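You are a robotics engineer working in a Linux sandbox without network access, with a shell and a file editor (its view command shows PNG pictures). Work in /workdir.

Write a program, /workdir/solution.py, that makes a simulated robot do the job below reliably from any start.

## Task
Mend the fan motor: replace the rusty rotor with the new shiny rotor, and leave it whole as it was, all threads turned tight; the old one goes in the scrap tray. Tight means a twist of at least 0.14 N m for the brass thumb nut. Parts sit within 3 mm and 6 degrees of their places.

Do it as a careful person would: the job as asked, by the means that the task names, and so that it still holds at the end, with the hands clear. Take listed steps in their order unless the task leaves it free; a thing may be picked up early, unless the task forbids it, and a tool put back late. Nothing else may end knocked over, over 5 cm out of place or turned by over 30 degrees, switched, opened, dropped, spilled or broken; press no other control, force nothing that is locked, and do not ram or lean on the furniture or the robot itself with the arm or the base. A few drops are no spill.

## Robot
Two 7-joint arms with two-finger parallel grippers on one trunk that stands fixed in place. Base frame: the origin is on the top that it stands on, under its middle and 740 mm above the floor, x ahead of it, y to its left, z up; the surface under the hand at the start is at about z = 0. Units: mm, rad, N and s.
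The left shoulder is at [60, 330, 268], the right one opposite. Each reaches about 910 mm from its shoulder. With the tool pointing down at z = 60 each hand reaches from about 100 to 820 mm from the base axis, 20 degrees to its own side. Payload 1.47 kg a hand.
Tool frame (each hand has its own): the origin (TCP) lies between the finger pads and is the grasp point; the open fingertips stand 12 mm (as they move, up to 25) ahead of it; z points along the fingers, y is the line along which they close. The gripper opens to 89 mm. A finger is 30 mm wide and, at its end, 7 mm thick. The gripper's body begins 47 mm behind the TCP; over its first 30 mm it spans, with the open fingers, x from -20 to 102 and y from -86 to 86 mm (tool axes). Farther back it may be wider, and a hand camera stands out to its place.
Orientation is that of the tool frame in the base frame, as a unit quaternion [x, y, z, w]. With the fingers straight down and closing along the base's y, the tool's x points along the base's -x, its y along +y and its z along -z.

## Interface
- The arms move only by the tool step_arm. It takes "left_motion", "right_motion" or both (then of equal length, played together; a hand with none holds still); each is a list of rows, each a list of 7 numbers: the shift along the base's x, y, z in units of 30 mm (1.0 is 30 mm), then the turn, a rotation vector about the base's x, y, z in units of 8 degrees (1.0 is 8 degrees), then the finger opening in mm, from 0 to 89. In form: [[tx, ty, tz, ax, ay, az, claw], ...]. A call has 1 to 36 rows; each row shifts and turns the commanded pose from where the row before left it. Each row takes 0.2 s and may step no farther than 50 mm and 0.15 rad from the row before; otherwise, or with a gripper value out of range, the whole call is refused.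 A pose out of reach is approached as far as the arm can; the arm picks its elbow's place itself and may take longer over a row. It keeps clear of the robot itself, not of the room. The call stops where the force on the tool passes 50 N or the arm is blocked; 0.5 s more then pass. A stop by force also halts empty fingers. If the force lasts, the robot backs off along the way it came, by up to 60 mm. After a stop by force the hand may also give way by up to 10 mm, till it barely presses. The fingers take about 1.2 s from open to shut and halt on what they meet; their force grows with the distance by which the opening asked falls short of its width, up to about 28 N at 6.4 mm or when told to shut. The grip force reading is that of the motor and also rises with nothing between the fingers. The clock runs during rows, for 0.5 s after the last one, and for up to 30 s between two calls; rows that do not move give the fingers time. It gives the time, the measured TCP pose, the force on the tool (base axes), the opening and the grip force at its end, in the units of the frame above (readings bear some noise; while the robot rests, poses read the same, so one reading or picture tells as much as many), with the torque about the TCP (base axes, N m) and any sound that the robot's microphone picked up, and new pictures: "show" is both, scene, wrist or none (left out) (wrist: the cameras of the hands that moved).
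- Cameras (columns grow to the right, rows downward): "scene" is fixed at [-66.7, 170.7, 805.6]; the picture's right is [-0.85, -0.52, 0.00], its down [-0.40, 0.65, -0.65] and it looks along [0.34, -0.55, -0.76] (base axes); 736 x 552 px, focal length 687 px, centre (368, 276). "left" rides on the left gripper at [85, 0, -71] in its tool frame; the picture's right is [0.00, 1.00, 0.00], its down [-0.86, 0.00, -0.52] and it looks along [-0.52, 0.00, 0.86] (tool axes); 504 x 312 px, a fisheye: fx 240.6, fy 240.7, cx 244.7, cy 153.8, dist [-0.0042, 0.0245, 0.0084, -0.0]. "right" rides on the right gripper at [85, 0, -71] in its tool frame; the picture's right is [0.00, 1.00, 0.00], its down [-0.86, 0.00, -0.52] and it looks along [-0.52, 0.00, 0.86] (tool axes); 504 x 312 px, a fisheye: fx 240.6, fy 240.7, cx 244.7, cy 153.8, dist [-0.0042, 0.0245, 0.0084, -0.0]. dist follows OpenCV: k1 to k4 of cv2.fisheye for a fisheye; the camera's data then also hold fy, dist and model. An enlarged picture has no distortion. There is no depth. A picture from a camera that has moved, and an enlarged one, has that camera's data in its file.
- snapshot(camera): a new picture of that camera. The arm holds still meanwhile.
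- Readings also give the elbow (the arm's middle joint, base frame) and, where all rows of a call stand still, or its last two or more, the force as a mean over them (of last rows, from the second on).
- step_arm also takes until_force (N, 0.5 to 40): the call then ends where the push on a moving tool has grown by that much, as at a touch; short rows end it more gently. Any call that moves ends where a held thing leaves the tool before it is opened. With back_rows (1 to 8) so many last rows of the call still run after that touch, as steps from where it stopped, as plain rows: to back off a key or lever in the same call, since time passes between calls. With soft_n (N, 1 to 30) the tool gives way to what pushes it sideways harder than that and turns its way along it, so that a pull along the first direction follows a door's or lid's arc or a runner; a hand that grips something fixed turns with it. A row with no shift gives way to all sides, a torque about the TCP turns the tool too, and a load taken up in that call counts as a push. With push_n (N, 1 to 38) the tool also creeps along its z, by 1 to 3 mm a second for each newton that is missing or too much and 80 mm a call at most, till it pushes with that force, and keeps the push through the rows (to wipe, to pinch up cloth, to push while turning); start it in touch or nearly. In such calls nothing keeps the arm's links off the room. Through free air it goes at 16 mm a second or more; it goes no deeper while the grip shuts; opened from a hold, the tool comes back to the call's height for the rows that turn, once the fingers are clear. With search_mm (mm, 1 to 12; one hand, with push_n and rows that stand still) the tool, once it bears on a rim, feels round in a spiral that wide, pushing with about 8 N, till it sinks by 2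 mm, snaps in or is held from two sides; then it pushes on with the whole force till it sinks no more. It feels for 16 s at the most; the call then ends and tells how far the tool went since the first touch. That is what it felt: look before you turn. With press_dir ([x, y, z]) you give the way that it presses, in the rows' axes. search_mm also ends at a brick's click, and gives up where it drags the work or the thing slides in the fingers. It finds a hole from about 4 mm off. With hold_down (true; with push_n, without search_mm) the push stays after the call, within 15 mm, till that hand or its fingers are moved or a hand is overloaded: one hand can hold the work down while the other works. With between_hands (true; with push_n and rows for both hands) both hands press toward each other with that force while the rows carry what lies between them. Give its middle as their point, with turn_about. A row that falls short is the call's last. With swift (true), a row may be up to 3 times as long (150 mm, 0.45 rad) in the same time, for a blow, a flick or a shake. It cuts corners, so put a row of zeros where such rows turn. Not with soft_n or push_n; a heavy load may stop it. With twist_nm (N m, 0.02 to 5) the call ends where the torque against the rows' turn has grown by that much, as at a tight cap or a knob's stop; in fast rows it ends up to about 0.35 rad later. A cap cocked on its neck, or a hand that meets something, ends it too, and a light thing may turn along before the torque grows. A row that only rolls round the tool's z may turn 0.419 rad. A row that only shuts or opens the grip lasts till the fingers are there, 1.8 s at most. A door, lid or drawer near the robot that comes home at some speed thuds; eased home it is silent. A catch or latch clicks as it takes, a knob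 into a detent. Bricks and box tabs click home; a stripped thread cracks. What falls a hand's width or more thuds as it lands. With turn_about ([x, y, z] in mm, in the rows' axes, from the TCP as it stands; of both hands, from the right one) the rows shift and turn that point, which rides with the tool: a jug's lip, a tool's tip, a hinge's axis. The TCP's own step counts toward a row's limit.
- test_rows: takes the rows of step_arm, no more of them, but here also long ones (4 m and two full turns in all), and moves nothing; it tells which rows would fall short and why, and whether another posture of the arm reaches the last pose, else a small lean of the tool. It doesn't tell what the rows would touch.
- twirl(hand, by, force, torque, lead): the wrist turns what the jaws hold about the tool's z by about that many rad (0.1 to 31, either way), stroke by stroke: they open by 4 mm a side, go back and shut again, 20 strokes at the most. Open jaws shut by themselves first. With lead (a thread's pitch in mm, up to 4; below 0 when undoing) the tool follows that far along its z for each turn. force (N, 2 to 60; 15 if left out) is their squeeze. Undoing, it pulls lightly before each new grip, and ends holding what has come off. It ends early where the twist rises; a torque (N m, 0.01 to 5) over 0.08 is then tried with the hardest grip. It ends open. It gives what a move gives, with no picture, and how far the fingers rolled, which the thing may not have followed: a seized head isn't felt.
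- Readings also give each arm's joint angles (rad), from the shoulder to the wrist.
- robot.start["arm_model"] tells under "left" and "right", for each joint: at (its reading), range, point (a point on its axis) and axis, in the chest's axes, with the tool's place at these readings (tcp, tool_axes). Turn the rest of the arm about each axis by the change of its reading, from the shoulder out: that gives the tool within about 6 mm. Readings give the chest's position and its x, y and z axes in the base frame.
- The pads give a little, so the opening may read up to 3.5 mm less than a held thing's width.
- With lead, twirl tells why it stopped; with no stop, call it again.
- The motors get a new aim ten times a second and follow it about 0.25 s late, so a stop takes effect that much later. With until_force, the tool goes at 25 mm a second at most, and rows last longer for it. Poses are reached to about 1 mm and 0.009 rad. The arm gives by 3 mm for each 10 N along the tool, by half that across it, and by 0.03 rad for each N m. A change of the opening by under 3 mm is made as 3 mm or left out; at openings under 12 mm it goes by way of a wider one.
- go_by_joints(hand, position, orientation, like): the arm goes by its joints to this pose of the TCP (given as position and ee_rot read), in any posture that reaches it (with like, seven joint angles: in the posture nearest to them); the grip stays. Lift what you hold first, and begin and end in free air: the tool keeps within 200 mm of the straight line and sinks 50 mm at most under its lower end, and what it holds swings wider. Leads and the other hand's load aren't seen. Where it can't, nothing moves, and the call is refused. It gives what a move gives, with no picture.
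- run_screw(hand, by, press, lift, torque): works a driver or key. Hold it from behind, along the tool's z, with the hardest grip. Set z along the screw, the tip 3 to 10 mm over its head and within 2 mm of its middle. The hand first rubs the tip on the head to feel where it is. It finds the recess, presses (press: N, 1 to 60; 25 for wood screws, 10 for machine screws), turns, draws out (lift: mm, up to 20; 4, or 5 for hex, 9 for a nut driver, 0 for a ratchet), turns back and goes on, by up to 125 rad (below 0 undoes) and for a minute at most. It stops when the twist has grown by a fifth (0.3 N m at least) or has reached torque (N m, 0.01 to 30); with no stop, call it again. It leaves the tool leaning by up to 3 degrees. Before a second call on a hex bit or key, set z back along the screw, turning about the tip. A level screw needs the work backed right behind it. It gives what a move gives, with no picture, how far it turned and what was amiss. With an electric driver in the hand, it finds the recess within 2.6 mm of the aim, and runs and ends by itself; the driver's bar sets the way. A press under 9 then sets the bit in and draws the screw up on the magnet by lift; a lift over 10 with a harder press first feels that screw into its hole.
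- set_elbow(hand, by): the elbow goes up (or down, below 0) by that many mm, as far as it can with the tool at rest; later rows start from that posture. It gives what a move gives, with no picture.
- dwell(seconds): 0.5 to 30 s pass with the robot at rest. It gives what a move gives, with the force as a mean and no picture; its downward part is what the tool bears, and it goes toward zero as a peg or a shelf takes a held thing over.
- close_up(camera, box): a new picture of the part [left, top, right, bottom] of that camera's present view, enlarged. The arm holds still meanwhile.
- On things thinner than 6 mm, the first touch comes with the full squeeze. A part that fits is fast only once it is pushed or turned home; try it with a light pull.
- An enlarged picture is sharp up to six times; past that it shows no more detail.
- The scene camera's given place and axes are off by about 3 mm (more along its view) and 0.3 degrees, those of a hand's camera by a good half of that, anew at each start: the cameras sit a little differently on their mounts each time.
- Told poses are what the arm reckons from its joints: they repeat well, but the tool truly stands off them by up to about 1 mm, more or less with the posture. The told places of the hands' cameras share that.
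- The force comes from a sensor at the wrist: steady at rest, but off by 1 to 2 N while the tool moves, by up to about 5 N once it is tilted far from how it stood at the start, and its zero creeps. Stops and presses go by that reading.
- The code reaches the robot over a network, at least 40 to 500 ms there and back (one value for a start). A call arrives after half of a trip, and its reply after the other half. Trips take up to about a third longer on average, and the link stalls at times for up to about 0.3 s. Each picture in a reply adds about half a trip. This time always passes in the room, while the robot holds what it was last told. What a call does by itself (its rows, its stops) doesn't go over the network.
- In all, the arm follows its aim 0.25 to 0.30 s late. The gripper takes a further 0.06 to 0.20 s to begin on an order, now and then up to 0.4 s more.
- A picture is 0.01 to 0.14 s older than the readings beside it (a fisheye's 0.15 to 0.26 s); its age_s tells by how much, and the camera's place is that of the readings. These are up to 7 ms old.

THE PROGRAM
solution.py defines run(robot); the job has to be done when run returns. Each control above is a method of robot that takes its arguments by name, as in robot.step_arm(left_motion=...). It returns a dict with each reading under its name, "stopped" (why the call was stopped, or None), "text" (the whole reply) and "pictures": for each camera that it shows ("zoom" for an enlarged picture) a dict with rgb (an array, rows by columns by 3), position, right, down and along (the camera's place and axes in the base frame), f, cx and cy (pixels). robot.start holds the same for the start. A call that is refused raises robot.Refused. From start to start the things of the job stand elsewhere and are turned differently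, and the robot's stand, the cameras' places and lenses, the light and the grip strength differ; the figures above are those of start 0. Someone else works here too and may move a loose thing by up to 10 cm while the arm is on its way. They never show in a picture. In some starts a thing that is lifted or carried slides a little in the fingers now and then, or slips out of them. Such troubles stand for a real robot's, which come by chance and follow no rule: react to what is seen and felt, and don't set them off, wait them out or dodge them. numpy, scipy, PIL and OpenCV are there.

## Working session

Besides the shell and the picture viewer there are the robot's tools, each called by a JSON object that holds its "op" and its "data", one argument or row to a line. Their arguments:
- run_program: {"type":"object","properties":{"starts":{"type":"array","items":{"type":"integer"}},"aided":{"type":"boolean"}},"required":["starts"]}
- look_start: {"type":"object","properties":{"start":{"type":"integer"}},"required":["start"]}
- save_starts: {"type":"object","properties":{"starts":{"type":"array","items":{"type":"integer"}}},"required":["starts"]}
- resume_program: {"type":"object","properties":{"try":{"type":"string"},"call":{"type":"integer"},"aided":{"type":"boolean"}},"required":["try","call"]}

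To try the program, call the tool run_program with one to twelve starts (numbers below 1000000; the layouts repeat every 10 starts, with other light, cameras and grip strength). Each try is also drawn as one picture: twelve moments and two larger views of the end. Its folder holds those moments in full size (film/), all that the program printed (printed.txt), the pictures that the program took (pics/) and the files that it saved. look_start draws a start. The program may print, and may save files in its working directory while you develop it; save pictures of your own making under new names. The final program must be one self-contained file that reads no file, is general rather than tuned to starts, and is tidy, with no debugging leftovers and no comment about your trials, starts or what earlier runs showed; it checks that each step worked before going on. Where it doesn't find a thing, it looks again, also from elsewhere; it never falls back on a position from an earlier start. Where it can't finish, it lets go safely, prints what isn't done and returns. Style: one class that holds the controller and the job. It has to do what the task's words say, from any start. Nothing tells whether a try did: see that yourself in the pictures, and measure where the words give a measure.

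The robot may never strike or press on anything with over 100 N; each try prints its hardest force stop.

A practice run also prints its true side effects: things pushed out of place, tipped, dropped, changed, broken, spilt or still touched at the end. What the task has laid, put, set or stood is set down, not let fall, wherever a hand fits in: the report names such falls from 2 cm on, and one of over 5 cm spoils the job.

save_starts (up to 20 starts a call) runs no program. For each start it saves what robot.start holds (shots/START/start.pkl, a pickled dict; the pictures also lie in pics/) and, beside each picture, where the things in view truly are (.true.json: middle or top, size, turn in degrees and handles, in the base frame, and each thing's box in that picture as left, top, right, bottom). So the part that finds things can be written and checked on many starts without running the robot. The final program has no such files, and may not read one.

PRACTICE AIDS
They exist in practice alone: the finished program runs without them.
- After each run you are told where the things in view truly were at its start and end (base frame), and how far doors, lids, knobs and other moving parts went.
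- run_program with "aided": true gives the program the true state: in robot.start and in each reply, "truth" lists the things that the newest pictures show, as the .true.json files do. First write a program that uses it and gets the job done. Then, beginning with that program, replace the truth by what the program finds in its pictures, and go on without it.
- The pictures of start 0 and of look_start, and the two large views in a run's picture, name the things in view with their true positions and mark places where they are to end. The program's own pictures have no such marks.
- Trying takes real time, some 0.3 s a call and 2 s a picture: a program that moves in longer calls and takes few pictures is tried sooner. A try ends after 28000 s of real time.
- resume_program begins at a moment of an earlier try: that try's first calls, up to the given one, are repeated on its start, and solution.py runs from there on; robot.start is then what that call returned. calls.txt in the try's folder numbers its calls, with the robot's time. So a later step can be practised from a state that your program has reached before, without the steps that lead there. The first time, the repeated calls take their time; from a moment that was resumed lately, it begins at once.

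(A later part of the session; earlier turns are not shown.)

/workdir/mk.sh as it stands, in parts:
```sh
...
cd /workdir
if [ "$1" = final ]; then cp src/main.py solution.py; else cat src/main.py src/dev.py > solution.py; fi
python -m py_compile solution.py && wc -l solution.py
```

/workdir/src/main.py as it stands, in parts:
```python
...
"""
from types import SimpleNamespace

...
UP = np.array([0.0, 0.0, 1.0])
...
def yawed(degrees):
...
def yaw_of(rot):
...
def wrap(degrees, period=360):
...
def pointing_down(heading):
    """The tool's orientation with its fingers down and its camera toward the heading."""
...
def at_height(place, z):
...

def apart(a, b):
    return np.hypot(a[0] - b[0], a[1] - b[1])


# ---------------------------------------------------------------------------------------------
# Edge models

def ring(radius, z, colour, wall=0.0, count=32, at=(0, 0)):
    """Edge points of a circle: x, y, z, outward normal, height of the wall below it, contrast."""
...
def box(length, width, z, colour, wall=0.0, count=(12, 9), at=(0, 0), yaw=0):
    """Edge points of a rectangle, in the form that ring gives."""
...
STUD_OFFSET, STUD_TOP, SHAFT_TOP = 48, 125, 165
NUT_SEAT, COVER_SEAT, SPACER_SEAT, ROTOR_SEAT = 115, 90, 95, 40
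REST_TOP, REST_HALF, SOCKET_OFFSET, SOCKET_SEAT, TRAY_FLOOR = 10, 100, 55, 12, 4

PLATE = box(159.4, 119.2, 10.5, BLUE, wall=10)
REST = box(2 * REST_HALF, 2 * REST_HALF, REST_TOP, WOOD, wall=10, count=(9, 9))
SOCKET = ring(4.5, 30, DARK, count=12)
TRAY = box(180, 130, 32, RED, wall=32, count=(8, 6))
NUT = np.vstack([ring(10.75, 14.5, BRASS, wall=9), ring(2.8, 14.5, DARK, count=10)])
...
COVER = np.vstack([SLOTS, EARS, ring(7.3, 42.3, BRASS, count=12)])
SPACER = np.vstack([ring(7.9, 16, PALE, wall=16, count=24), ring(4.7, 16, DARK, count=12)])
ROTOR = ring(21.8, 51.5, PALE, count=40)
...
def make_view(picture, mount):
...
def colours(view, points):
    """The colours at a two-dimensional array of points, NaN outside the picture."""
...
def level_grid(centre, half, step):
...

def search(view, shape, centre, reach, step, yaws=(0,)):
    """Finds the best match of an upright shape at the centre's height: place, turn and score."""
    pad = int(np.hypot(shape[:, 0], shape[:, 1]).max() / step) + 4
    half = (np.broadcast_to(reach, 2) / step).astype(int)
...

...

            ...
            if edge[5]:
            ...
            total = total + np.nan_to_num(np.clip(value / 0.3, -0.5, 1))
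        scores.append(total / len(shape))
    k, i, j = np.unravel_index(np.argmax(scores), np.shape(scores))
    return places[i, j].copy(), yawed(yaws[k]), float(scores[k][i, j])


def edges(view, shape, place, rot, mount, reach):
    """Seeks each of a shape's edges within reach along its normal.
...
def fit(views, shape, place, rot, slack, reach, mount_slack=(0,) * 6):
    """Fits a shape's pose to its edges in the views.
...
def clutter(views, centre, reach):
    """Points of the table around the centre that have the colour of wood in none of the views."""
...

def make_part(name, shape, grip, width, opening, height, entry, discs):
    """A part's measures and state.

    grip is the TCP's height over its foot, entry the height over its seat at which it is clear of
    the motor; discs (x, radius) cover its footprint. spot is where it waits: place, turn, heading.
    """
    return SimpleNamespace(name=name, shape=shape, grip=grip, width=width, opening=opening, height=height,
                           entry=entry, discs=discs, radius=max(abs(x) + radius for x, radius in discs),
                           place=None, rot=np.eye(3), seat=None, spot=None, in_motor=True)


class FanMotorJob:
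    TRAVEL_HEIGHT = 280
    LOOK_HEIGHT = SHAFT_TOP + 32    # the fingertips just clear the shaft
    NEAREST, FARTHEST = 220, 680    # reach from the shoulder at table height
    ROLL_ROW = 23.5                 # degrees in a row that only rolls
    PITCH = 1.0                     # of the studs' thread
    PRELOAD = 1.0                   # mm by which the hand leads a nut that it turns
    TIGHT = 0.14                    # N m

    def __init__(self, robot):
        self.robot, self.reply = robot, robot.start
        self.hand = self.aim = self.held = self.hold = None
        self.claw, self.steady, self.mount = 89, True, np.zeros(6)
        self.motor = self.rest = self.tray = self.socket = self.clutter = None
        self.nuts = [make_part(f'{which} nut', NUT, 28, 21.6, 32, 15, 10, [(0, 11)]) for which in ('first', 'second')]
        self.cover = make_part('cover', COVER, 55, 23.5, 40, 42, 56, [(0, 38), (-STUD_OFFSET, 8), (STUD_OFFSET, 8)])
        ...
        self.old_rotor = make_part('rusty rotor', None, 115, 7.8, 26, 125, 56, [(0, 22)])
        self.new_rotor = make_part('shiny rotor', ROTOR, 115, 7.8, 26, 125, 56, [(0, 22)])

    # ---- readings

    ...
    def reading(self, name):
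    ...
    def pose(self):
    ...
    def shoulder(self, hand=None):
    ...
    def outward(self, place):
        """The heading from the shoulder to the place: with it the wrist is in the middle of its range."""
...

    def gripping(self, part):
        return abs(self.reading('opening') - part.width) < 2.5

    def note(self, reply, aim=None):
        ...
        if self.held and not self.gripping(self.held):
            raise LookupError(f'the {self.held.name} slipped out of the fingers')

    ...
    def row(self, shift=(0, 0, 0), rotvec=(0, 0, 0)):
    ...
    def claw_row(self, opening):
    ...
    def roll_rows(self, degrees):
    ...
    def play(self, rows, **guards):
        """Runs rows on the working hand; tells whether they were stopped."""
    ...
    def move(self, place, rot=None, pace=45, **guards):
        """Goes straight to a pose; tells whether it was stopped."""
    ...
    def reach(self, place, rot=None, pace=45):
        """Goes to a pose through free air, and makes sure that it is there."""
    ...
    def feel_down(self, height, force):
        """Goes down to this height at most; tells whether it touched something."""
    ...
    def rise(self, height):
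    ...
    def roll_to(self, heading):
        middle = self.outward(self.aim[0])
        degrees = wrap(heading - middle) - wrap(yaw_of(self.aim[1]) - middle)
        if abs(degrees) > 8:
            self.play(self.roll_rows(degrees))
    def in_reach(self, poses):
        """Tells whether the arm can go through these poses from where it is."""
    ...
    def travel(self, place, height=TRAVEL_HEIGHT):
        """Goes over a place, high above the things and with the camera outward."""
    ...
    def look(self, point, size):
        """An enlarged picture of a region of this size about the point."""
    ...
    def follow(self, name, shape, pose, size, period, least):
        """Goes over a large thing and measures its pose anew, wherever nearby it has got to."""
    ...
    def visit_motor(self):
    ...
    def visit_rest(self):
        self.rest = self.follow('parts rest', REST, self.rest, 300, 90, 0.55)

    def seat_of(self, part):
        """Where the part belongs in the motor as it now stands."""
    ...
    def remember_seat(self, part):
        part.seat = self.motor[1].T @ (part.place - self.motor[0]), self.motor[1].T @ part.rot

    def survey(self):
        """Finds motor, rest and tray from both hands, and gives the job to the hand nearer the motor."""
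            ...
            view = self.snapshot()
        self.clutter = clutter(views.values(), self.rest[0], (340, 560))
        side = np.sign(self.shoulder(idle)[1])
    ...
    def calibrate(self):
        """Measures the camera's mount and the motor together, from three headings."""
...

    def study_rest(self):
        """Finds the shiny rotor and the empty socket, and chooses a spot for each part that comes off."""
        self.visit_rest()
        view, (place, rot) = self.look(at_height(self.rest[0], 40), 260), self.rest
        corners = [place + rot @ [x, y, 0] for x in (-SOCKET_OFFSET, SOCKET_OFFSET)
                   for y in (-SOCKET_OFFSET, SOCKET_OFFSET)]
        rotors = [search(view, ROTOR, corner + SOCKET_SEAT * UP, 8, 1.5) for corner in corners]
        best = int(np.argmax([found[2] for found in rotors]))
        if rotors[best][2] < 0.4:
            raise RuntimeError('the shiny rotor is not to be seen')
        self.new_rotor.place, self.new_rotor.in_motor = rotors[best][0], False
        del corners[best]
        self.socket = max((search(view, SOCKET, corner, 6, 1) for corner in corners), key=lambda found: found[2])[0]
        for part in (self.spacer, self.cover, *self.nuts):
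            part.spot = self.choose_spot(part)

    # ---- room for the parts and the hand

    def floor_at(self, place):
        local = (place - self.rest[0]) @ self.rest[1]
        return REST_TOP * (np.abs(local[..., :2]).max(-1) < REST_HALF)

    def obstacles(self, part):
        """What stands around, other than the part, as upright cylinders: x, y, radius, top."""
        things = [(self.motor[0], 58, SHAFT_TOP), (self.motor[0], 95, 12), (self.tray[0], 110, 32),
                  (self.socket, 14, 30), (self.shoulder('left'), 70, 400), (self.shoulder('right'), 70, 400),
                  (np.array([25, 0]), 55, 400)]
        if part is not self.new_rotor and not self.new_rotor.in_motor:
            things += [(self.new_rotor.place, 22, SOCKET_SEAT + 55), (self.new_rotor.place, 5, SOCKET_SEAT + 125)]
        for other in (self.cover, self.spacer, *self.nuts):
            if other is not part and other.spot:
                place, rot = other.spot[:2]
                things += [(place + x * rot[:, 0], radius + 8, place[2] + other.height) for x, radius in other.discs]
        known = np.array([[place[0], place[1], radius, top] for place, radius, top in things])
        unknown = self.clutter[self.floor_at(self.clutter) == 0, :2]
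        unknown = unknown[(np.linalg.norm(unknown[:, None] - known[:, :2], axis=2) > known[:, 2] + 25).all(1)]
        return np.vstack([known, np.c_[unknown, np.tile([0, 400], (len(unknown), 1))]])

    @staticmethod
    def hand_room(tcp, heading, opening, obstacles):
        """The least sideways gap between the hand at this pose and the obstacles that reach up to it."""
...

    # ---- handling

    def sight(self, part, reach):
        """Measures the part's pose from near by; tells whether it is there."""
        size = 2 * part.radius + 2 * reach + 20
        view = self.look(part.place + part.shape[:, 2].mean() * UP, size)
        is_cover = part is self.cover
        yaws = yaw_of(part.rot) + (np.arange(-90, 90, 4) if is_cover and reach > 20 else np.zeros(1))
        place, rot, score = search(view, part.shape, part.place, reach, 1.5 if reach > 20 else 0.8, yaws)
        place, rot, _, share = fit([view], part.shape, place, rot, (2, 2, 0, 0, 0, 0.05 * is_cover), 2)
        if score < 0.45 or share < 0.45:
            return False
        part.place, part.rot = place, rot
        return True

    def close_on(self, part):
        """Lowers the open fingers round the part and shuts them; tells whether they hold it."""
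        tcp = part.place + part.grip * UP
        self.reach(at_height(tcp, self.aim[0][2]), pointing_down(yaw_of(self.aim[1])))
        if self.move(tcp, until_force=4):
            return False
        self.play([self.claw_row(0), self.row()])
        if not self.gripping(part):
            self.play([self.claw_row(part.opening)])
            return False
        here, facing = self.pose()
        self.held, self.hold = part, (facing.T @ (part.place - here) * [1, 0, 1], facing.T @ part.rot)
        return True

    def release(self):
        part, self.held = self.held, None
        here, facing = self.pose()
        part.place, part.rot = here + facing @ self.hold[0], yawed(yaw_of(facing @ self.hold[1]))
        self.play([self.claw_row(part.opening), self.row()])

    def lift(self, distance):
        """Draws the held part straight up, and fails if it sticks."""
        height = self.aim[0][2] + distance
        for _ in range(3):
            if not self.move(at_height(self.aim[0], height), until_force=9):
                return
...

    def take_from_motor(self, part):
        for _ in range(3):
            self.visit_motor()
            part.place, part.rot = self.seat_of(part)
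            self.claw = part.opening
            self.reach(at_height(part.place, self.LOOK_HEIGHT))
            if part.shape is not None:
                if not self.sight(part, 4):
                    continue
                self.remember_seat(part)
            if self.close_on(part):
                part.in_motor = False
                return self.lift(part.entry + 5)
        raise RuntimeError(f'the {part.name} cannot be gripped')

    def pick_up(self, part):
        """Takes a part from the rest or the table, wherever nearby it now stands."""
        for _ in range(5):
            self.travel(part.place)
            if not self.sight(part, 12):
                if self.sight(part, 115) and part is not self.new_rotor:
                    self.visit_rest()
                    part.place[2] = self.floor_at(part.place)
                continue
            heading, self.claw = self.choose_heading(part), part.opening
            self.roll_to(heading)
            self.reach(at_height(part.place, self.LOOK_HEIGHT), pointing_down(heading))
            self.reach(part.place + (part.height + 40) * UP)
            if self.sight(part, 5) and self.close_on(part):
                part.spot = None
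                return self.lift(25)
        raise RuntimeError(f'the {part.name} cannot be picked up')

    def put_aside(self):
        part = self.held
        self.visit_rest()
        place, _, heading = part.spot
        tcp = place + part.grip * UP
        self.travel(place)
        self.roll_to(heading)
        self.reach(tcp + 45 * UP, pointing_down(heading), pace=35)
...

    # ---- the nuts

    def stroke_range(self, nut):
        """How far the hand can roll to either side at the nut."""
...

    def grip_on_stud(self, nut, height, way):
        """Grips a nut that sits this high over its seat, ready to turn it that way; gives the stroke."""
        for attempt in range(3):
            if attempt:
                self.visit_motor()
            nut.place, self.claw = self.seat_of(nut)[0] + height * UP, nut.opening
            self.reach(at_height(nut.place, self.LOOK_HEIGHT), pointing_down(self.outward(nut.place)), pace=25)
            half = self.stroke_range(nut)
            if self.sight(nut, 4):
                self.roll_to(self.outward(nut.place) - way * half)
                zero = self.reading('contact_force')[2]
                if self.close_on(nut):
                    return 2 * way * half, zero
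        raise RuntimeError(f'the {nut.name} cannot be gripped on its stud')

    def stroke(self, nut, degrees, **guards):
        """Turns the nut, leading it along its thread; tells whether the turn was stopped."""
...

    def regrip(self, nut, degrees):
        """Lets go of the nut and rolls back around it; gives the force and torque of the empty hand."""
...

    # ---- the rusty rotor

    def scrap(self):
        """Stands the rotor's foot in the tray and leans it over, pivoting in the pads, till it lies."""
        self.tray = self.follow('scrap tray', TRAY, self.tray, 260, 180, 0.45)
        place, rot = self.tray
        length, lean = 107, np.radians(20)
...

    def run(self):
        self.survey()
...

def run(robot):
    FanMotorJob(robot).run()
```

```bash
cd /workdir && cp src/main.py src/main_v2.py && cat > tmp/ed1.py <<'E'
import re
s = open('src/main.py').read()
def rep(a, b, n=1):
    global s
    assert s.count(a) == n, (s.count(a), a)
    s = s.replace(a, b)
def between(a, b, new):
    global s
    i = s.index(a); j = s.index(b, i)
    s = s[:i] + new + s[j:]

rep('''def apart(a, b):
    return np.hypot(a[0] - b[0], a[1] - b[1])
''', '''def apart(a, b):
    return np.linalg.norm(np.asarray(a)[..., :2] - np.asarray(b)[..., :2], axis=-1)


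def outside(pose, half, places):
    """How far places lie outside a level rectangle; below 0 inside it."""
    return (np.abs(((places - pose[0]) @ pose[1])[..., :2]) - half).max(-1)
''')
rep('''REST_TOP, REST_HALF, SOCKET_OFFSET, SOCKET_SEAT, TRAY_FLOOR = 10, 100, 55, 12, 4
''', '''PLATE_TOP, REST_TOP, SOCKET_SEAT, TRAY_FLOOR = 10.5, 10, 12, 4
PLATE_HALF, REST_HALF, TRAY_HALF, SOCKET_OFFSET = (80, 60), 100, (90, 65), 55
''')
rep('PLATE = box(159.4, 119.2, 10.5,', 'PLATE = box(159.4, 119.2, PLATE_TOP,')
rep('''def search(view, shape, centre, reach, step, yaws=(0,)):
    """Finds the best match of an upright shape at the centre's height: place, turn and score."""''',
'''def search(view, shape, centre, reach, step, yaws=(0,), ruled_out=()):
    """Finds the best match of an upright shape at the centre's height: place, turn and score."""''')
rep('''        scores.append(total / len(shape))
    k, i, j = np.unravel_index(np.argmax(scores), np.shape(scores))
    return places[i, j].copy(), yawed(yaws[k]), float(scores[k][i, j])''',
'''        scores.append(total / len(shape))
    scores = np.array(scores)
    for place in ruled_out:
        scores[:, apart(places, place) < 15] = -1
    k, i, j = np.unravel_index(np.argmax(scores), scores.shape)
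    return places[i, j].copy(), yawed(yaws[k]), float(scores[k, i, j])''')
between('def make_part(', 'class FanMotorJob', '''def make_part(name, shape, grip, width, opening, height, entry, discs):
    """A part's measures and state.

    grip is the TCP's height over its foot, entry the height over its seat at which it is clear of
    the motor; discs (x, radius) cover its footprint.
    """
    return SimpleNamespace(name=name, shape=shape, grip=grip, width=width, opening=opening, height=height,
                           entry=entry, discs=discs, radius=max(abs(x) + radius for x, radius in discs),
                           place=None, rot=np.eye(3), seat=None, in_motor=True, handled=False)


def hand_points(opening):
    """Points on the outside of the hand, in the tool's frame."""
    plates = [(-15, 15, opening / 2 + 10, z) for z in (25, 10, -5)]
    plates += [(-20, 20, opening / 2 + 45, z) for z in (-18, -32, -47, -62)]
    plates += [(0, 102, 35, z) for z in (-47, -65, -85)] + [(-60, 60, 70, z) for z in (-77, -110, -150)]
    return np.array([[x, y, z] for back, front, side, z in plates
                     for x in np.linspace(back, front, int((front - back) / 12) + 2)
                     for y in np.linspace(-side, side, int(side / 6) + 2)])


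''')
rep('''    NEAREST, FARTHEST = 220, 680    # reach from the shoulder at table height
''', '')
rep("self.motor = self.rest = self.tray = self.socket = self.clutter = None", "self.motor = self.rest = self.tray = self.sockets = self.clutter = None")
rep('''        self.new_rotor = make_part('shiny rotor', ROTOR, 115, 7.8, 26, 125, 56, [(0, 22)])
''', '''        self.new_rotor = make_part('shiny rotor', ROTOR, 115, 7.8, 26, 125, 56, [(0, 22)])
        self.parts = [*self.nuts, self.cover, self.spacer, self.old_rotor, self.new_rotor]
''')
rep("raise LookupError(", "raise InterruptedError(")
rep('''        self.rest = self.follow('parts rest', REST, self.rest, 300, 90, 0.55)
''', '''        before, self.rest = self.rest, self.follow('parts rest', REST, self.rest, 300, 90, 0.55)
        for part in self.loose_parts():
            if outside(before, REST_HALF, part.place) < 0:
                part.place = self.rest[0] + self.rest[1] @ before[1].T @ (part.place - before[0])

    def visit_tray(self):
        self.tray = self.follow('scrap tray', TRAY, self.tray, 260, 180, 0.45)
''')
rep('''        part.seat = self.motor[1].T @ (part.place - self.motor[0]), self.motor[1].T @ part.rot
''', '''        if not part.handled:
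            part.seat = self.motor[1].T @ (part.place - self.motor[0]), self.motor[1].T @ part.rot
''')
rep("self.clutter = clutter(views.values(), self.rest[0], (340, 560))", "self.clutter = clutter(views.values(), (300, self.motor[0][1]), (320, 620))")
between('    def study_rest(self):', '    # ---- handling', '''    def study_rest(self):
        """Finds the shiny rotor and the two sockets, which stand in corners of the rest."""
        self.visit_rest()
        view, (place, rot) = self.look(at_height(self.rest[0], 40), 260), self.rest
        corners = [place + rot @ [x, y, 0] for x in (-SOCKET_OFFSET, SOCKET_OFFSET)
                   for y in (-SOCKET_OFFSET, SOCKET_OFFSET)]
        rotors = [search(view, ROTOR, corner + SOCKET_SEAT * UP, 8, 1.5) for corner in corners]
        best = int(np.argmax([found[2] for found in rotors]))
        self.new_rotor.place, self.new_rotor.in_motor = rotors[best][0], False
        del corners[best]
        empty = max((search(view, SOCKET, corner, 6, 1) for corner in corners), key=lambda found: found[2])[0]
        self.sockets = [rot.T @ (at_height(socket, SOCKET_SEAT) - place) for socket in (self.new_rotor.place, empty)]
        for place, radius in ((self.motor[0], 120), (self.tray[0], 130)):
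            self.clutter = self.clutter[apart(self.clutter, place) > radius]
        self.clutter = self.clutter[outside(self.rest, REST_HALF, self.clutter) > 5]

    # ---- room for the parts and the hand

    def loose_parts(self, besides=None):
        return [part for part in self.parts if not (part.in_motor or part is besides or part is self.held)]

    def socket_places(self):
        return [self.rest[0] + self.rest[1] @ socket for socket in self.sockets]

    def floor_at(self, places):
        floors = [((socket, self.rest[1]), 5, SOCKET_SEAT) for socket in self.socket_places()]
        floors += [(self.rest, REST_HALF, REST_TOP), (self.motor, PLATE_HALF, PLATE_TOP),
                   (self.tray, TRAY_HALF, TRAY_FLOOR)]
        return np.max([top * (outside(pose, half, places) < 0) for pose, half, top in floors], 0)

    def leeway(self, places):
        """How far places on the table lie inside the working hand's reach."""
        own, other = self.shoulder(), self.shoulder() * [1, -1, 1]
        return np.min([apart(places, own) - 215, 690 - apart(places, own), apart(places, other) - 245,
                       apart(places, (0, 0)) - 115, places[..., 0] - 70], 0)

    def obstacles(self, part):
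        """What stands around, other than the part, as upright cylinders: x, y, radius, top."""
        (motor, rot), tray = self.motor, self.tray
        things = [(motor, 40, NUT_SEAT), (motor, 12, SHAFT_TOP), ((25, 0), 55, 400)]
        things += [(motor + x * rot[:, 0], 11, NUT_SEAT + 15) for x in (-STUD_OFFSET, STUD_OFFSET)]
        things += [(tray[0] + tray[1] @ point, 5, point[2]) for point in TRAY[:, :3]]
        things += [(socket, 14, 30) for socket in self.socket_places()]
        things += [(self.shoulder(hand), 70, 400) for hand in ('left', 'right')]
        for other in self.loose_parts(part):
            things += [(other.place + x * other.rot[:, 0], radius, other.place[2] + other.height)
                       for x, radius in other.discs]
        known = [[place[0], place[1], radius, top] for place, radius, top in things]
        return np.vstack([known, np.c_[self.clutter[:, :2], np.tile([0, 400], (len(self.clutter), 1))]])

    @staticmethod
    def hand_room(tcp, rot, opening, obstacles):
        """The least sideways gap between the hand at this pose and the obstacles that reach up to it."""
        points, near = tcp + hand_points(opening) @ rot.T, obstacles[apart(obstacles, tcp) < 220]
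        gaps = apart(points[:, None], near) - near[:, 2]
        return np.min(gaps[points[:, 2:] < near[:, 3] + 3], initial=100)

    def choose_heading(self, part, place, least, liked=0):
        """A heading at which the hand gets down to the part at this place with room to spare, or None."""
        obstacles, tcp = self.obstacles(part), place + part.grip * UP
        for twist in sorted(range(-135, 136, 15), key=lambda twist: abs(twist - liked)):
            heading = self.outward(place) + twist
            tool = pointing_down(heading)
            if (self.hand_room(tcp, tool, part.opening, obstacles) > least
                    and self.in_reach([(at_height(tcp, self.TRAVEL_HEIGHT), tool), (tcp, tool)])):
                return heading
        return None

    def free_spots(self, part):
        """Places on the rest or the table that have room all round and are well in reach, best first."""
        obstacles = self.obstacles(part)
        grid = level_grid((280, self.motor[0][1], 0), (20, 48), 10).reshape(-1, 3)
        edge = outside(self.rest, REST_HALF, grid)
        room = np.min([outside(self.motor, PLATE_HALF, grid), outside(self.tray, TRAY_HALF, grid),
                       np.where(edge < 0, 20 - edge + part.radius - part.discs[0][1], edge),
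                       KDTree(self.clutter).query(grid)[0],
                       *(apart(grid, thing) - thing[2] for thing in obstacles if thing[2])], 0) - part.radius
        leeway = self.leeway(grid)
        shows_well = (edge < 0) != (part.shape is NUT)
        merit = np.minimum(leeway, 80) + np.minimum(room, 70) + 25 * shows_well - 0.15 * apart(grid, self.rest[0])
        grid[:, 2] = self.floor_at(grid)
        usable = (leeway > 5) & (room > 28)
        return grid[usable][np.argsort(-merit[usable])]

    def choose_spot(self, part):
        for place in self.free_spots(part)[::3]:
            heading = self.choose_heading(part, place, 15)
            if heading is not None:
                return place, heading
        raise RuntimeError(f'there is no room to put the {part.name} down')

''')
between('    def sight(self, part, reach):', '    def close_on', '''    def sight(self, part, reach):
        """Measures the part's pose from near by; tells whether it is there."""
        view = self.look(part.place + part.shape[:, 2].mean() * UP, 2 * part.radius + 2 * reach + 20)
        is_cover = part is self.cover
        yaws = yaw_of(part.rot) + (np.arange(-90, 90, 3) if is_cover else np.zeros(1))
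        place, rot, score = search(view, part.shape, part.place, reach, 0.8, yaws)
        place, rot, _, share = fit([view], part.shape, place, rot, (2, 2, 0, 0, 0, 0.05 * is_cover), 2)
        if score < 0.45 or share < 0.45:
            return False
        part.place, part.rot = place, rot
        return True

    def locate(self, part):
        """Brings the hand over a loose part, wherever it has got to."""
        self.travel(part.place)
        if self.sight(part, 12):
            return
        self.visit_rest()
        last, ruled_out = part.place, [other.place for other in self.loose_parts(part)]
        yaws = np.arange(0, 180, 4) if part is self.cover else (0,)
        around = [last + 130 * yawed(yaw)[:, 0] for yaw in range(0, 360, 90)]
        for lookout in (last, self.rest[0], self.motor[0], self.tray[0], *around):
            if self.leeway(lookout) < -75:
                continue
            self.travel(lookout)
            view = self.look(at_height(lookout, 5), 340)
            for _ in range(2):
                place, part.rot, score = search(view, part.shape, at_height(lookout, 5), 130, 1.5, yaws, ruled_out)
                if score < 0.4:
                    break
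                part.place = at_height(place, self.floor_at(place))
                self.travel(part.place)
                if self.sight(part, 12):
                    return
                ruled_out.append(place)
        raise RuntimeError(f'the {part.name} is not to be seen')

''')
rep('''        self.held, self.hold = part, (facing.T @ (part.place - here) * [1, 0, 1], facing.T @ part.rot)
''', '''        self.held, self.hold = part, (facing.T @ (part.place - here) * [1, 0, 1], facing.T @ part.rot)
        part.handled = True
''')
between('    def take_from_motor(self, part):', '    # ---- the nuts', '''    def take_from_motor(self, part):
        """Draws a part off the motor's axis, if it is there."""
        for attempt in range(2):
            self.visit_motor()
            part.place, part.rot = self.seat_of(part)
            self.claw = part.opening
            self.reach(at_height(part.place, self.LOOK_HEIGHT))
            if part.shape is not None and not self.sight(part, 4) and not attempt:
                continue
            self.remember_seat(part)
            if self.close_on(part):
                return self.lift(part.entry + 5)

    def pick_up(self, part):
        """Takes a part from the rest or the table."""
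        for _ in range(5):
            self.locate(part)
            heading = next((heading for least in (15, 6, 0, -10)
                            if (heading := self.choose_heading(part, part.place, least)) is not None), None)
            if heading is None:
                raise RuntimeError(f'the {part.name} is out of reach')
            self.claw = part.opening
            self.roll_to(heading)
            self.reach(at_height(part.place, self.LOOK_HEIGHT), pointing_down(heading))
            if self.move(part.place + (part.height + 40) * UP, until_force=5):
                continue
            if self.sight(part, 5) and self.close_on(part):
                return self.lift(25)
        raise RuntimeError(f'the {part.name} cannot be picked up')

    def fetch(self, part):
        """Gets the part into the hand, from the motor or from wherever it lies."""
        if part.in_motor:
            (self.unscrew if part.shape is NUT else self.take_from_motor)(part)
            part.in_motor, part.place = False, at_height(part.place, PLATE_TOP)
        if not self.held:
            self.pick_up(part)

    def put_aside(self, part):
        """Sets the held part down: a rotor in a socket, any other on a free spot."""
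        for _ in range(3):
            self.visit_rest()
            if part is self.new_rotor or part is self.old_rotor:
                if self.insert(part, (self.socket_places()[part is self.old_rotor], None), (-8, 8)):
                    return
                continue
            place, heading = self.choose_spot(part)
            tcp = place + part.grip * UP
            self.travel(place)
            self.roll_to(heading)
            self.reach(tcp + 45 * UP, pointing_down(heading), pace=35)
            if self.feel_down(tcp[2] - 15, 2.5) and self.pose()[0][2] < tcp[2] + 9:
                self.release()
                part.place[2] = place[2]
                return self.rise(self.TRAVEL_HEIGHT)
            self.clutter = np.vstack([self.clutter, place])
        raise RuntimeError(f'the {part.name} cannot be set down')

    def check_in_hand(self):
        """Measures how the held part sits between the fingers."""
        part, (here, facing) = self.held, self.pose()
        place, rot = here + facing @ self.hold[0], facing @ self.hold[1]
        view = self.look(place + part.shape[:, 2].mean() * UP, 2 * part.radius + 25)
        place, rot, _, share = fit([view], part.shape, place, rot, (1, 1, 0, 0, 0, 0.03 * (part is self.cover)), 2)
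        return facing.T @ (place - here) - self.hold[0], share

    def insert(self, part, seat, depths):
        """Lowers the held part toward a seat and lets go if it bears within depths over it; tells whether it did."""
        place, rot = seat
        heading = yaw_of(rot @ self.hold[1].T) if part is self.cover else self.outward(place)
        facing = pointing_down(heading)
        tcp = place - facing @ self.hold[0]
        self.roll_to(heading)
        self.reach(at_height(tcp, self.TRAVEL_HEIGHT - 5), facing)
        self.reach(tcp + (part.entry + 15) * UP)
        for attempt in range(3):
            touched = self.feel_down(tcp[2] + depths[0] - 2, 4)
            short = self.pose()[0][2] - tcp[2]
            if touched and depths[0] < short < depths[1] and apart(self.pose()[0], tcp) < 4.5:
                self.release()
                self.move(at_height(self.aim[0], self.LOOK_HEIGHT), pace=20)
                return True
            if short < depths[1] or attempt == 2 or apart(self.pose()[0], tcp) > 3:
                break
            self.play([self.row()] * 2, push_n=4, search_mm=3)
            self.move(self.aim[0] + 0.5 * UP)
        self.lift(part.entry + 12 - short)
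        return False

    def take_off(self, part):
        self.fetch(part)
        self.put_aside(part)

    def cover_is_on(self):
        """Tells whether the cover's ears are on the studs."""
        cover, (place, rot) = self.cover, self.seat_of(self.cover)
        cover.place, cover.rot = place, rot
        return self.sight(cover, 4) and apart(cover.place, place) < 2.5 and abs(yaw_of(cover.rot @ rot.T)) < 4

    def put_on(self, part):
        """Sets a part into its seat; a nut only onto the start of its thread."""
        for _ in range(4):
            if part.in_motor:
                self.take_off(part)
            self.pick_up(part)
            for _ in range(2):
                self.visit_motor()
                self.check_in_hand()
                part.in_motor = self.insert(part, self.seat_of(part), (2.5, 7) if part.shape is NUT else (-2, 2))
                if part.in_motor:
                    break
            else:
                self.put_aside(part)
            if part.in_motor and (part is not self.cover or self.cover_is_on()):
                return
        raise RuntimeError(f'the {part.name} does not go on')

    def recover(self, part):
        """Frees the fingers after a slip, and notes where to look for the part first."""
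        self.held, here = None, self.pose()[0]
        self.play([self.claw_row(part.opening), self.row()])
        self.move(at_height(here, max(here[2], self.TRAVEL_HEIGHT)), pace=25)
        part.in_motor = apart(here, self.seat_of(part)[0]) < 15
        part.place = at_height(here, self.floor_at(here))

''')
between('    def grip_on_stud(', '    def stroke(self', '''    def grip_on_stud(self, nut, height, way):
        """Grips a nut that sits this high over its seat, ready to turn it that way; gives the stroke, or 0."""
        nut.place, self.claw = self.seat_of(nut)[0] + height * UP, nut.opening
        self.reach(at_height(nut.place, self.LOOK_HEIGHT), pointing_down(self.outward(nut.place)), pace=25)
        half = self.stroke_range(nut)
        if not self.sight(nut, 4):
            return 0
        self.remember_seat(nut)
        self.roll_to(self.outward(nut.place) - way * half)
        self.tare()
        return 2 * way * half * self.close_on(nut)

''')
between('    def regrip(', '    # ---- the rusty rotor', '''    def regrip(self, nut, twist):
        """Lets go of the nut and rolls around it, to this twist from the wrist's middle."""
        self.held, shift = None, nut.place + nut.grip * UP - self.aim[0]
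        self.play([self.claw_row(nut.opening - 2), self.row(shift), *self.roll_rows(twist - self.twist())])
        self.tare()

    def unscrew(self, nut):
        """Turns a nut till it no longer holds the hand down, and lifts it off, if it is on its stud."""
        for _ in range(3):
            self.visit_motor()
            degrees = self.grip_on_stud(nut, 3 * nut.handled, 1)
            if degrees:
                break
        else:
            return
        for _ in range(int(11 * 360 / degrees)):
            self.stroke(nut, degrees)
            nut.place = nut.place + self.PITCH * degrees / 360 * UP
            if self.load()[2] > -1.6 and not self.move(self.aim[0] + 14 * UP, pace=3, until_force=5):
                return
            self.regrip(nut, -degrees / 2)
        raise RuntimeError(f'the {nut.name} does not come off')

    def run_down(self, nut):
        """Turns a nut down from the start of its thread; tells whether it went all the way and is tight."""
        degrees, turns = self.grip_on_stud(nut, nut.place[2] - NUT_SEAT, -1), 0
        for _ in range(int(13 * 360 / -degrees) if degrees else 0):
            stopped = self.stroke(nut, degrees, twist_nm=0.12)
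            gain = (-degrees / 2 - self.twist()) / 360
            turns += gain
            nut.place[2] = max(nut.place[2] - self.PITCH * gain, NUT_SEAT + 1)
            if stopped and turns > 4 and self.tighten(nut):
                return True
            self.regrip(nut, -degrees / 2)
        return False

    def tighten(self, nut):
        """Turns a seated nut on in small steps; tells whether it took well over the twist asked for."""
        self.regrip(nut, 45)
        self.play([self.claw_row(0), self.row()])
        twists = [0]
        while len(twists) < 20 and sorted(twists)[-2:][0] < 1.6 * self.TIGHT:
            self.play(self.roll_rows(-4), twist_nm=0.35)
            twists.append(self.load()[5])
        self.play([self.claw_row(nut.opening), self.row()])
        return sorted(twists)[-2] > 1.3 * self.TIGHT

    def screw_on(self, nut):
        for _ in range(3):
            self.put_on(nut)
            tight = self.run_down(nut)
            self.move(at_height(self.aim[0], self.LOOK_HEIGHT), pace=20)
            if tight:
                return
        raise RuntimeError(f'the {nut.name} does not get tight')

''')
rep('''    def gripping(self, part):''', '''    def twist(self):
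        """How far the hand is rolled from the middle of the wrist's range."""
        return wrap(yaw_of(self.aim[1]) - self.outward(self.aim[0]))

    def tare(self):
        self.zero = np.r_[self.reading('contact_force'), self.reading('ft_torque')]

    def load(self):
        """Force and torque on the hand since it was last tared."""
        return np.r_[self.reading('contact_force'), self.reading('ft_torque')] - self.zero

    def gripping(self, part):''')
rep("self.hand = self.aim = self.held = self.hold = None", "self.hand = self.aim = self.zero = self.held = self.hold = None")
rep('''        middle = self.outward(self.aim[0])
        degrees = wrap(heading - middle) - wrap(yaw_of(self.aim[1]) - middle)
''', '''        degrees = wrap(heading - self.outward(self.aim[0])) - self.twist()
''')
rep('''    def scrap(self):
        """Stands the rotor's foot in the tray and leans it over, pivoting in the pads, till it lies."""
        self.tray = self.follow('scrap tray', TRAY, self.tray, 260, 180, 0.45)
''', '''    def scrap(self, rotor):
        """Stands the rotor's foot in the tray and leans it over, pivoting in the pads, till it lies."""
        rotor.seat = self.new_rotor.seat = at_height(self.cover.seat[0], ROTOR_SEAT), np.eye(3)
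        self.fetch(rotor)
        self.visit_tray()
''')
between('    def run(self):', 'def run(robot)', '''    def persist(self, step, part):
        """Runs a step, and takes it up again whenever the part slips out of the fingers."""
        for _ in range(8):
            try:
                return step(part)
            except InterruptedError as slip:
                print(slip)
                self.recover(part)
        raise RuntimeError(f'the {part.name} keeps slipping out of the fingers')

    def run(self):
        steps = [('take off', self.take_off, part) for part in (*self.nuts, self.cover, self.spacer)]
        steps += [('scrap', self.scrap, self.old_rotor)]
        steps += [('fit', self.put_on, part) for part in (self.new_rotor, self.spacer, self.cover)]
        steps += [('screw on', self.screw_on, nut) for nut in reversed(self.nuts)]
        self.survey()
        self.calibrate()
        self.study_rest()
        while steps:
            self.persist(*steps[0][1:])
            del steps[0]
        self.visit_motor()


''')
open('src/main.py', 'w').write(s)
E
python tmp/ed1.py && cat > tmp/t5.py <<'E'
import pickle,sys,time; sys.path[:0]=['.','src']
from main import *; from util import grid
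ims=[]
for s in (0,1,2,3,4,5,6,8,9):
    S=pickle.load(open(f'data/state{s}.pkl','rb'))
    vs=[make_view(v,S['mount']) for v in S['views']]
    J=FanMotorJob(SimpleNamespace(start=S['start'])); J.hand=S['hand']; J.motor,J.rest,J.tray=S['motor'],S['rest'],S['tray']
    J.new_rotor.place,J.new_rotor.in_motor=S['rotor'],False
    J.sockets=[J.rest[1].T@(at_height(p,12)-J.rest[0]) for p in (S['rotor'],S['socket'])]
    J.clutter=clutter(vs[:2],(300,J.motor[0][1]),(320,620))
    for place, radius in ((J.motor[0], 120), (J.tray[0], 130)): J.clutter = J.clutter[apart(J.clutter, place) > radius]
    J.clutter = J.clutter[outside(J.rest, REST_HALF, J.clutter) > 5]
    J.in_reach=lambda p:True
    g=level_grid(np.array([280,S['motor'][0][1]+0,0]),(90,210),2.6)
    im=np.nan_to_num(colours(vs[0 if S['hand']=='left' else 1],g)-12).clip(0,255).astype(np.uint8)
    px=lambda p: tuple(((p-g[0,0])[:2]/2.6).astype(int)[::-1].tolist())
    for p in J.clutter: cv2.circle(im,px(p),0,(255,0,255))
    t=time.time()
    for part,c in zip((*J.nuts,J.cover,J.spacer),((255,255,0),(255,128,0),(0,255,0),(0,255,255))):
        p,h=J.choose_spot(part); part.place,part.in_motor=p,False; part.rot=yawed(h+yaw_of(J.motor[1])-J.outward(J.motor[0]))
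        print(p.round(),round(h-J.outward(p)),round(float(J.leeway(p))),end=' | ')
        for x,r in part.discs: cv2.circle(im,px(p+x*part.rot[:,0]),int(r/2.6),c,-1)
    print(s,round(time.time()-t,1))
    ims.append(im[::-1,::-1])
grid(ims,3,'tmp/m.png')
E
python tmp/t5.py 2>&1 | grep -v -i nan
```

```text
[180. -18.  10.] 0 66 | [210.  42.  10.] 0 80 | [ 400. -668.    0.] 0 210 | [160. -78.  10.] 0 56 | 0 11.5
[ 390. -330.    0.] -90 115 | [ 400. -450.    0.] -60 146 | [ 350. -540.    0.] 0 143 | [ 380. -390.    0.] -60 111 | 1 31.0
[190.  18.  10.] 60 76 | [ 420. -572.    0.] -45 219 | [ 380. -722.    0.] 0 184 | [160. -82.  10.] -135 53 | 2 28.5
[260. -16.   0.] 120 145 | [ 340. -436.    0.] -75 84 | [ 380. -566.    0.] 0 182 | [ 230. -576.    0.] 0 84 | 3 45.3
[210. 573.   0.] 120 70 | [110. 573.   0.] -75 33 | [ 360. -207.    0.] -15 75 | [160. 573.   0.] -45 48 | 4 14.6
[ 410. -570.    0.] -45 209 | [ 410. -670.    0.] 0 202 | [150. -70.  10.] 0 51 | [160.  20.  10.] -60 46 | 5 86.3
[180.  16.  10.] -30 66 | [260. 146.   0.] 120 27 | [ 150. -744.    0.] 0 80 | [ 110. -104.   10.] -120 17 | 6 61.0
[190.  -3.  10.] 60 75 | [160. -93.  10.] 120 42 | [ 200. -743.    0.] 0 130 | [180.  47.  10.] 0 63 | 8 28.1
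[100. 113.   0.] 120 5 | [ 350. -237.    0.] -15 54 | Traceback (most recent call last):
  File "/workdir/tmp/t5.py", line 20, in <module>
    p,h=J.choose_spot(part); part.place,part.in_motor=p,False; part.rot=yawed(h+yaw_of(J.motor[1])-J.outward(J.motor[0]))
        ~~~~~~~~~~~~~^^^^^^
  File "/workdir/src/main.py", line 639, in choose_spot
    raise RuntimeError(f'there is no room to put the {part.name} down')
RuntimeError: there is no room to put the cover down
```

View /workdir/tmp/m.png

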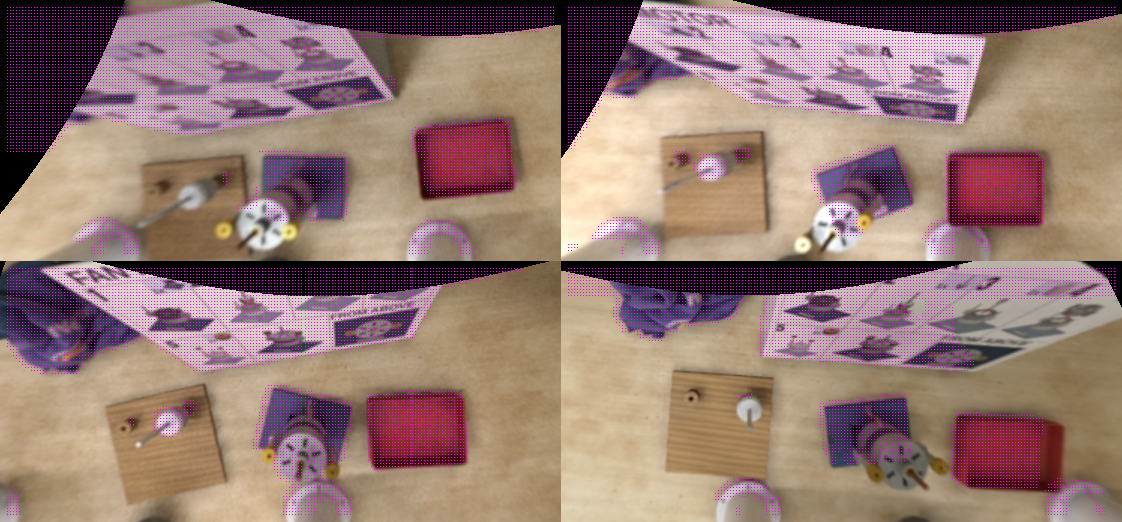

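```bash
cd /workdir && cat > tmp/edlib.py <<'E'
s = open('/workdir/src/main.py').read()
def rep(a, b, n=1):
    global s
    assert s.count(a) == n, (s.count(a), a)
    s = s.replace(a, b)
def between(a, b, new):
    global s
    i = s.index(a); j = s.index(b, i)
    s = s[:i] + new + s[j:]
def save():
    compile(s, 'main', 'exec'); open('/workdir/src/main.py', 'w').write(s)
E
cat > tmp/ed2.py <<'E'
from edlib import *
between('def make_part(', 'def hand_points', '''def make_part(name, shape, grip, width, opening, entry, discs):
    """A part's measures and state.

    grip is the TCP's height over its foot, entry the height over its seat at which it is clear of
    the motor; discs (x, radius, top) make up its body. spot is the place kept free for it.
    """
    return SimpleNamespace(name=name, shape=shape, grip=grip, width=width, opening=opening, entry=entry, discs=discs,
                           radius=max(abs(x) + radius for x, radius, _ in discs), height=max(d[2] for d in discs),
                           place=None, rot=np.eye(3), seat=None, spot=None, in_motor=True, handled=False)


@cache
''')
rep('from types import', 'from functools import cache\nfrom types import')
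between("        self.nuts = [make_part", "        self.parts =", '''        ears, rotor = [(x, 8, 25) for x in (-STUD_OFFSET, STUD_OFFSET)], [(0, 22, 52), (0, 4, 125)]
        self.nuts = [make_part(f'{which} nut', NUT, 28, 21.6, 32, 10, [(0, 11, 15)]) for which in ('first', 'second')]
        self.cover = make_part('cover', COVER, 55, 23.5, 40, 56, [(0, 38, 25), (0, 12, 42), *ears])
        self.spacer = make_part('spacer', SPACER, 31.4, 15.4, 28, 70, [(0, 8, 16)])
        self.old_rotor = make_part('rusty rotor', None, 115, 7.8, 26, 56, rotor)
        self.new_rotor = make_part('shiny rotor', ROTOR, 115, 7.8, 26, 56, rotor)
''')
rep("(300, self.motor[0][1]), (320, 620))", "(300, self.motor[0][1]), (320, 760))")
rep('''        for place, radius in ((self.motor[0], 120), (self.tray[0], 130)):
            self.clutter = self.clutter[apart(self.clutter, place) > radius]
        self.clutter = self.clutter[outside(self.rest, REST_HALF, self.clutter) > 5]
''', '''
    def plan_spots(self):
        """Keeps a spot free for each part that comes off, clear of all else that was seen on the table."""
        strange = (apart(self.clutter, self.motor[0]) > 120) & (outside(self.tray, TRAY_HALF, self.clutter) > 35)
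        self.clutter = self.clutter[strange & (outside(self.rest, REST_HALF, self.clutter) > 15)]
        for part in (self.spacer, self.cover, *self.nuts):
            self.choose_spot(part)
''')
between('''        for other in self.loose_parts(part):
            things +=''', '    # ---- handling', '''        for other in self.loose_parts(part):
            things += [(other.place + x * other.rot[:, 0], radius, other.place[2] + top)
                       for x, radius, top in other.discs]
        things += [(other.spot, other.radius, other.spot[2] + other.discs[0][2]) for other in self.parts
                   if other is not part and other.spot is not None and not other.handled]
        return np.array([[place[0], place[1], radius, top] for place, radius, top in things])

    def hand_room(self, part, poses):
        """For each pose of the hand at a part, the least sideways gap to whatever reaches up to the hand."""
        things, strange = self.obstacles(part), KDTree(self.clutter[:, :2])
        for tcp, rot in poses:
            points = tcp + hand_points(part.opening) @ rot.T
            gaps = apart(points[:, None], things) - things[:, 2]
            yield np.min(gaps[points[:, 2:] < things[:, 3] + 3], initial=strange.query(points[:, :2])[0].min())

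    def choose_heading(self, part, place, least):
        """The heading at which the hand gets down to the part at this place with most room, or None."""
        tcp, headings = place + part.grip * UP, self.outward(place) + np.array(sorted(range(-135, 136, 15), key=abs))
        rooms = np.minimum([*self.hand_room(part, [(tcp, pointing_down(heading)) for heading in headings])], 15)
        for k in np.argsort(-rooms, kind='stable'):
            tool = pointing_down(headings[k])
            if rooms[k] > least and self.in_reach([(at_height(tcp, self.TRAVEL_HEIGHT), tool), (tcp, tool)]):
                return headings[k]
        return None

    def free_spots(self, part):
        """Places on the rest or the table that have room all round and are well in reach, best first."""
        grid = level_grid((280, 0, 0), (20, 80), 10).reshape(-1, 3)
        grid = grid[(apart(grid, self.rest[0]) < 330) | (apart(grid, self.tray[0]) < 230)]
        edge, leeway = outside(self.rest, REST_HALF, grid), self.leeway(grid)
        room = np.min([outside(self.motor, PLATE_HALF, grid), outside(self.tray, TRAY_HALF, grid),
                       np.where(edge < 0, 10 - edge + part.radius - part.discs[0][1], edge),
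                       KDTree(self.clutter).query(grid)[0] + part.radius - 60,
                       *(apart(grid, thing) - thing[2] for thing in self.obstacles(part))], 0) - part.radius
        shows_well = (edge < 0) & (part.shape is not NUT)
        merit = np.minimum(leeway, 80) + np.minimum(room, 40) + 40 * shows_well - 0.1 * apart(grid, self.rest[0])
        if part.spot is not None:
            merit += 200 * (apart(grid, part.spot) < 5)
        grid[:, 2] = self.floor_at(grid)
        usable = (leeway > 5) & (room > 20)
        return grid[usable][np.argsort(-merit[usable])]

    def choose_spot(self, part):
        """Settles where the part is to wait, and gives the hand's heading there."""
        for place in self.free_spots(part)[::4]:
            heading = self.choose_heading(part, place, 12)
            if heading is not None:
                part.spot = place
                return heading
        raise RuntimeError(f'there is no room to put the {part.name} down')

''')
rep("            place, heading = self.choose_spot(part)\n", "            heading, place = self.choose_spot(part), part.spot\n")
rep("        self.study_rest()\n", "        self.study_rest()\n        self.plan_spots()\n")
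rep("np.vstack([self.clutter, place])", "np.vstack([self.clutter, at_height(place, 0)])")
save()
E
cd tmp && python ed2.py && cd .. && python - <<'E'
s=open('tmp/t5.py').read()
i=s.index("    for place, radius in"); j=s.index("    J.in_reach")
s=s[:i]+s[j:]
s=s.replace("(320,620)","(320,760)").replace("t=time.time()\n","t=time.time(); J.plan_spots()\n").replace("p,h=J.choose_spot(part); part.place,part.in_motor=p,False;","h=J.choose_spot(part); p=part.spot; part.place,part.in_motor,part.handled=p,False,True;").replace("[0][1]+0,0]),(90,210)","[0][1]+60,0]),(90,215)")
open('tmp/t5.py','w').write(s)
E
python tmp/t5.py 2>&1 | grep -v -i nan
```

```text
[190  20  10] 0 76 | Traceback (most recent call last):
  File "/workdir/tmp/t5.py", line 20, in <module>
    for x,r in part.discs: cv2.circle(im,px(p+x*part.rot[:,0]),int(r/2.6),c,-1)
        ^^^
ValueError: too many values to unpack (expected 2)
```

View /workdir/tmp/m.png

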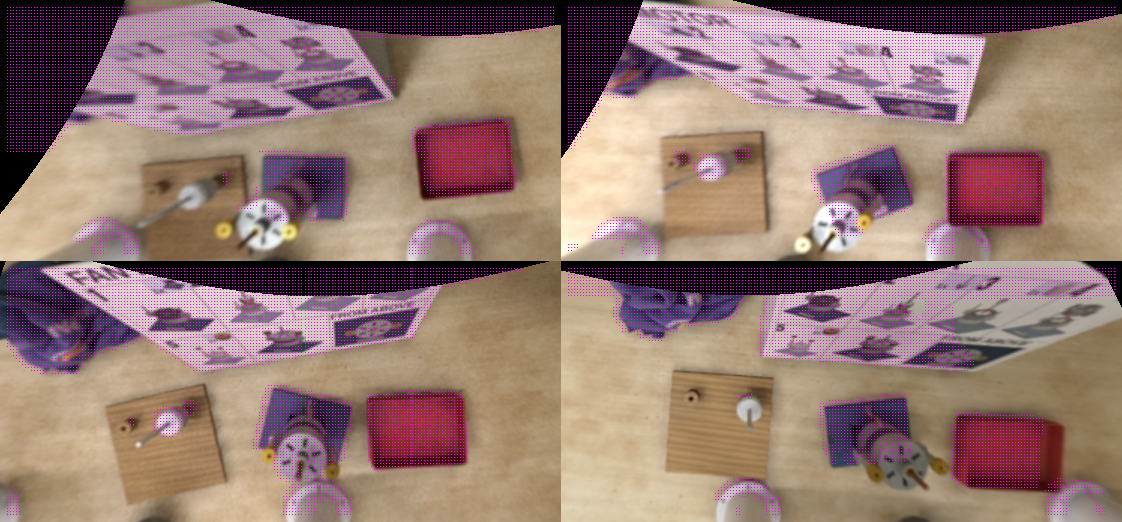

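```bash
cd /workdir && sed -i 's/for x,r in part.discs/for x,r,_ in part.discs/' tmp/t5.py && rm tmp/m.png; python tmp/t5.py 2>&1 | grep -v -i nan
```

```text
[190  20  10] 0 76 | [180 -70  10] 135 71 | [ 380 -630    0] 0 224 | [220 -30  10] 75 107 | 0 0.4
[ 380 -400    0] -60 113 | [ 380 -470    0] -15 134 | [ 280 -560    0] 0 103 | [ 370 -340    0] -60 95 | 1 0.4
[180 -70  10] 135 71 | [190  30  10] 45 77 | [ 290 -710    0] 0 220 | [170 -10  10] 0 55 | 2 0.9
[260   0   0] 120 141 | [ 270 -540    0] 0 82 | [ 360 -460    0] 0 112 | [220   0   0] -60 105 | 3 0.6
[170 -40   0] -30 60 | [ 310 -300    0] 0 7 | [ 360 -210    0] -15 72 | [230 -40   0] -15 91 | 4 0.8
[170 -10  10] 0 55 | [170  40  10] -75 60 | [ 410 -560    0] -60 204 | [170 -70  10] 135 67 | 5 1.1
[190  30  10] -60 77 | [260 110   0] 45 52 | [140 -80  10] -120 46 | [ 160 -620    0] 0 90 | 6 1.2
[190  20  10] -30 76 | [160 -90  10] -15 45 | [ 400 -630    0] -60 237 | [190 -40  10] 105 79 | 8 0.9
Traceback (most recent call last):
  File "/workdir/tmp/t5.py", line 16, in <module>
    t=time.time(); J.plan_spots()
                   ~~~~~~~~~~~~^^
  File "/workdir/src/main.py", line 571, in plan_spots
    self.choose_spot(part)
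    ~~~~~~~~~~~~~~~~^^^^^^
  File "/workdir/src/main.py", line 650, in choose_spot
    raise RuntimeError(f'there is no room to put the {part.name} down')
RuntimeError: there is no room to put the cover down
```

```bash
cd /workdir && python - <<'E'
s=open('tmp/t5.py').read()
s=s.replace("t=time.time(); J.plan_spots()\n","t=time.time()\n    try: J.plan_spots()\n    except RuntimeError as e: print(s,e); ims.append(im[::-1,::-1]); continue\n").replace("(90,215)","(90,240)").replace("2.6","2.8")
open('tmp/t5.py','w').write(s)
E
python tmp/t5.py 2>&1 | tail -1
```

```text
9 there is no room to put the cover down
```

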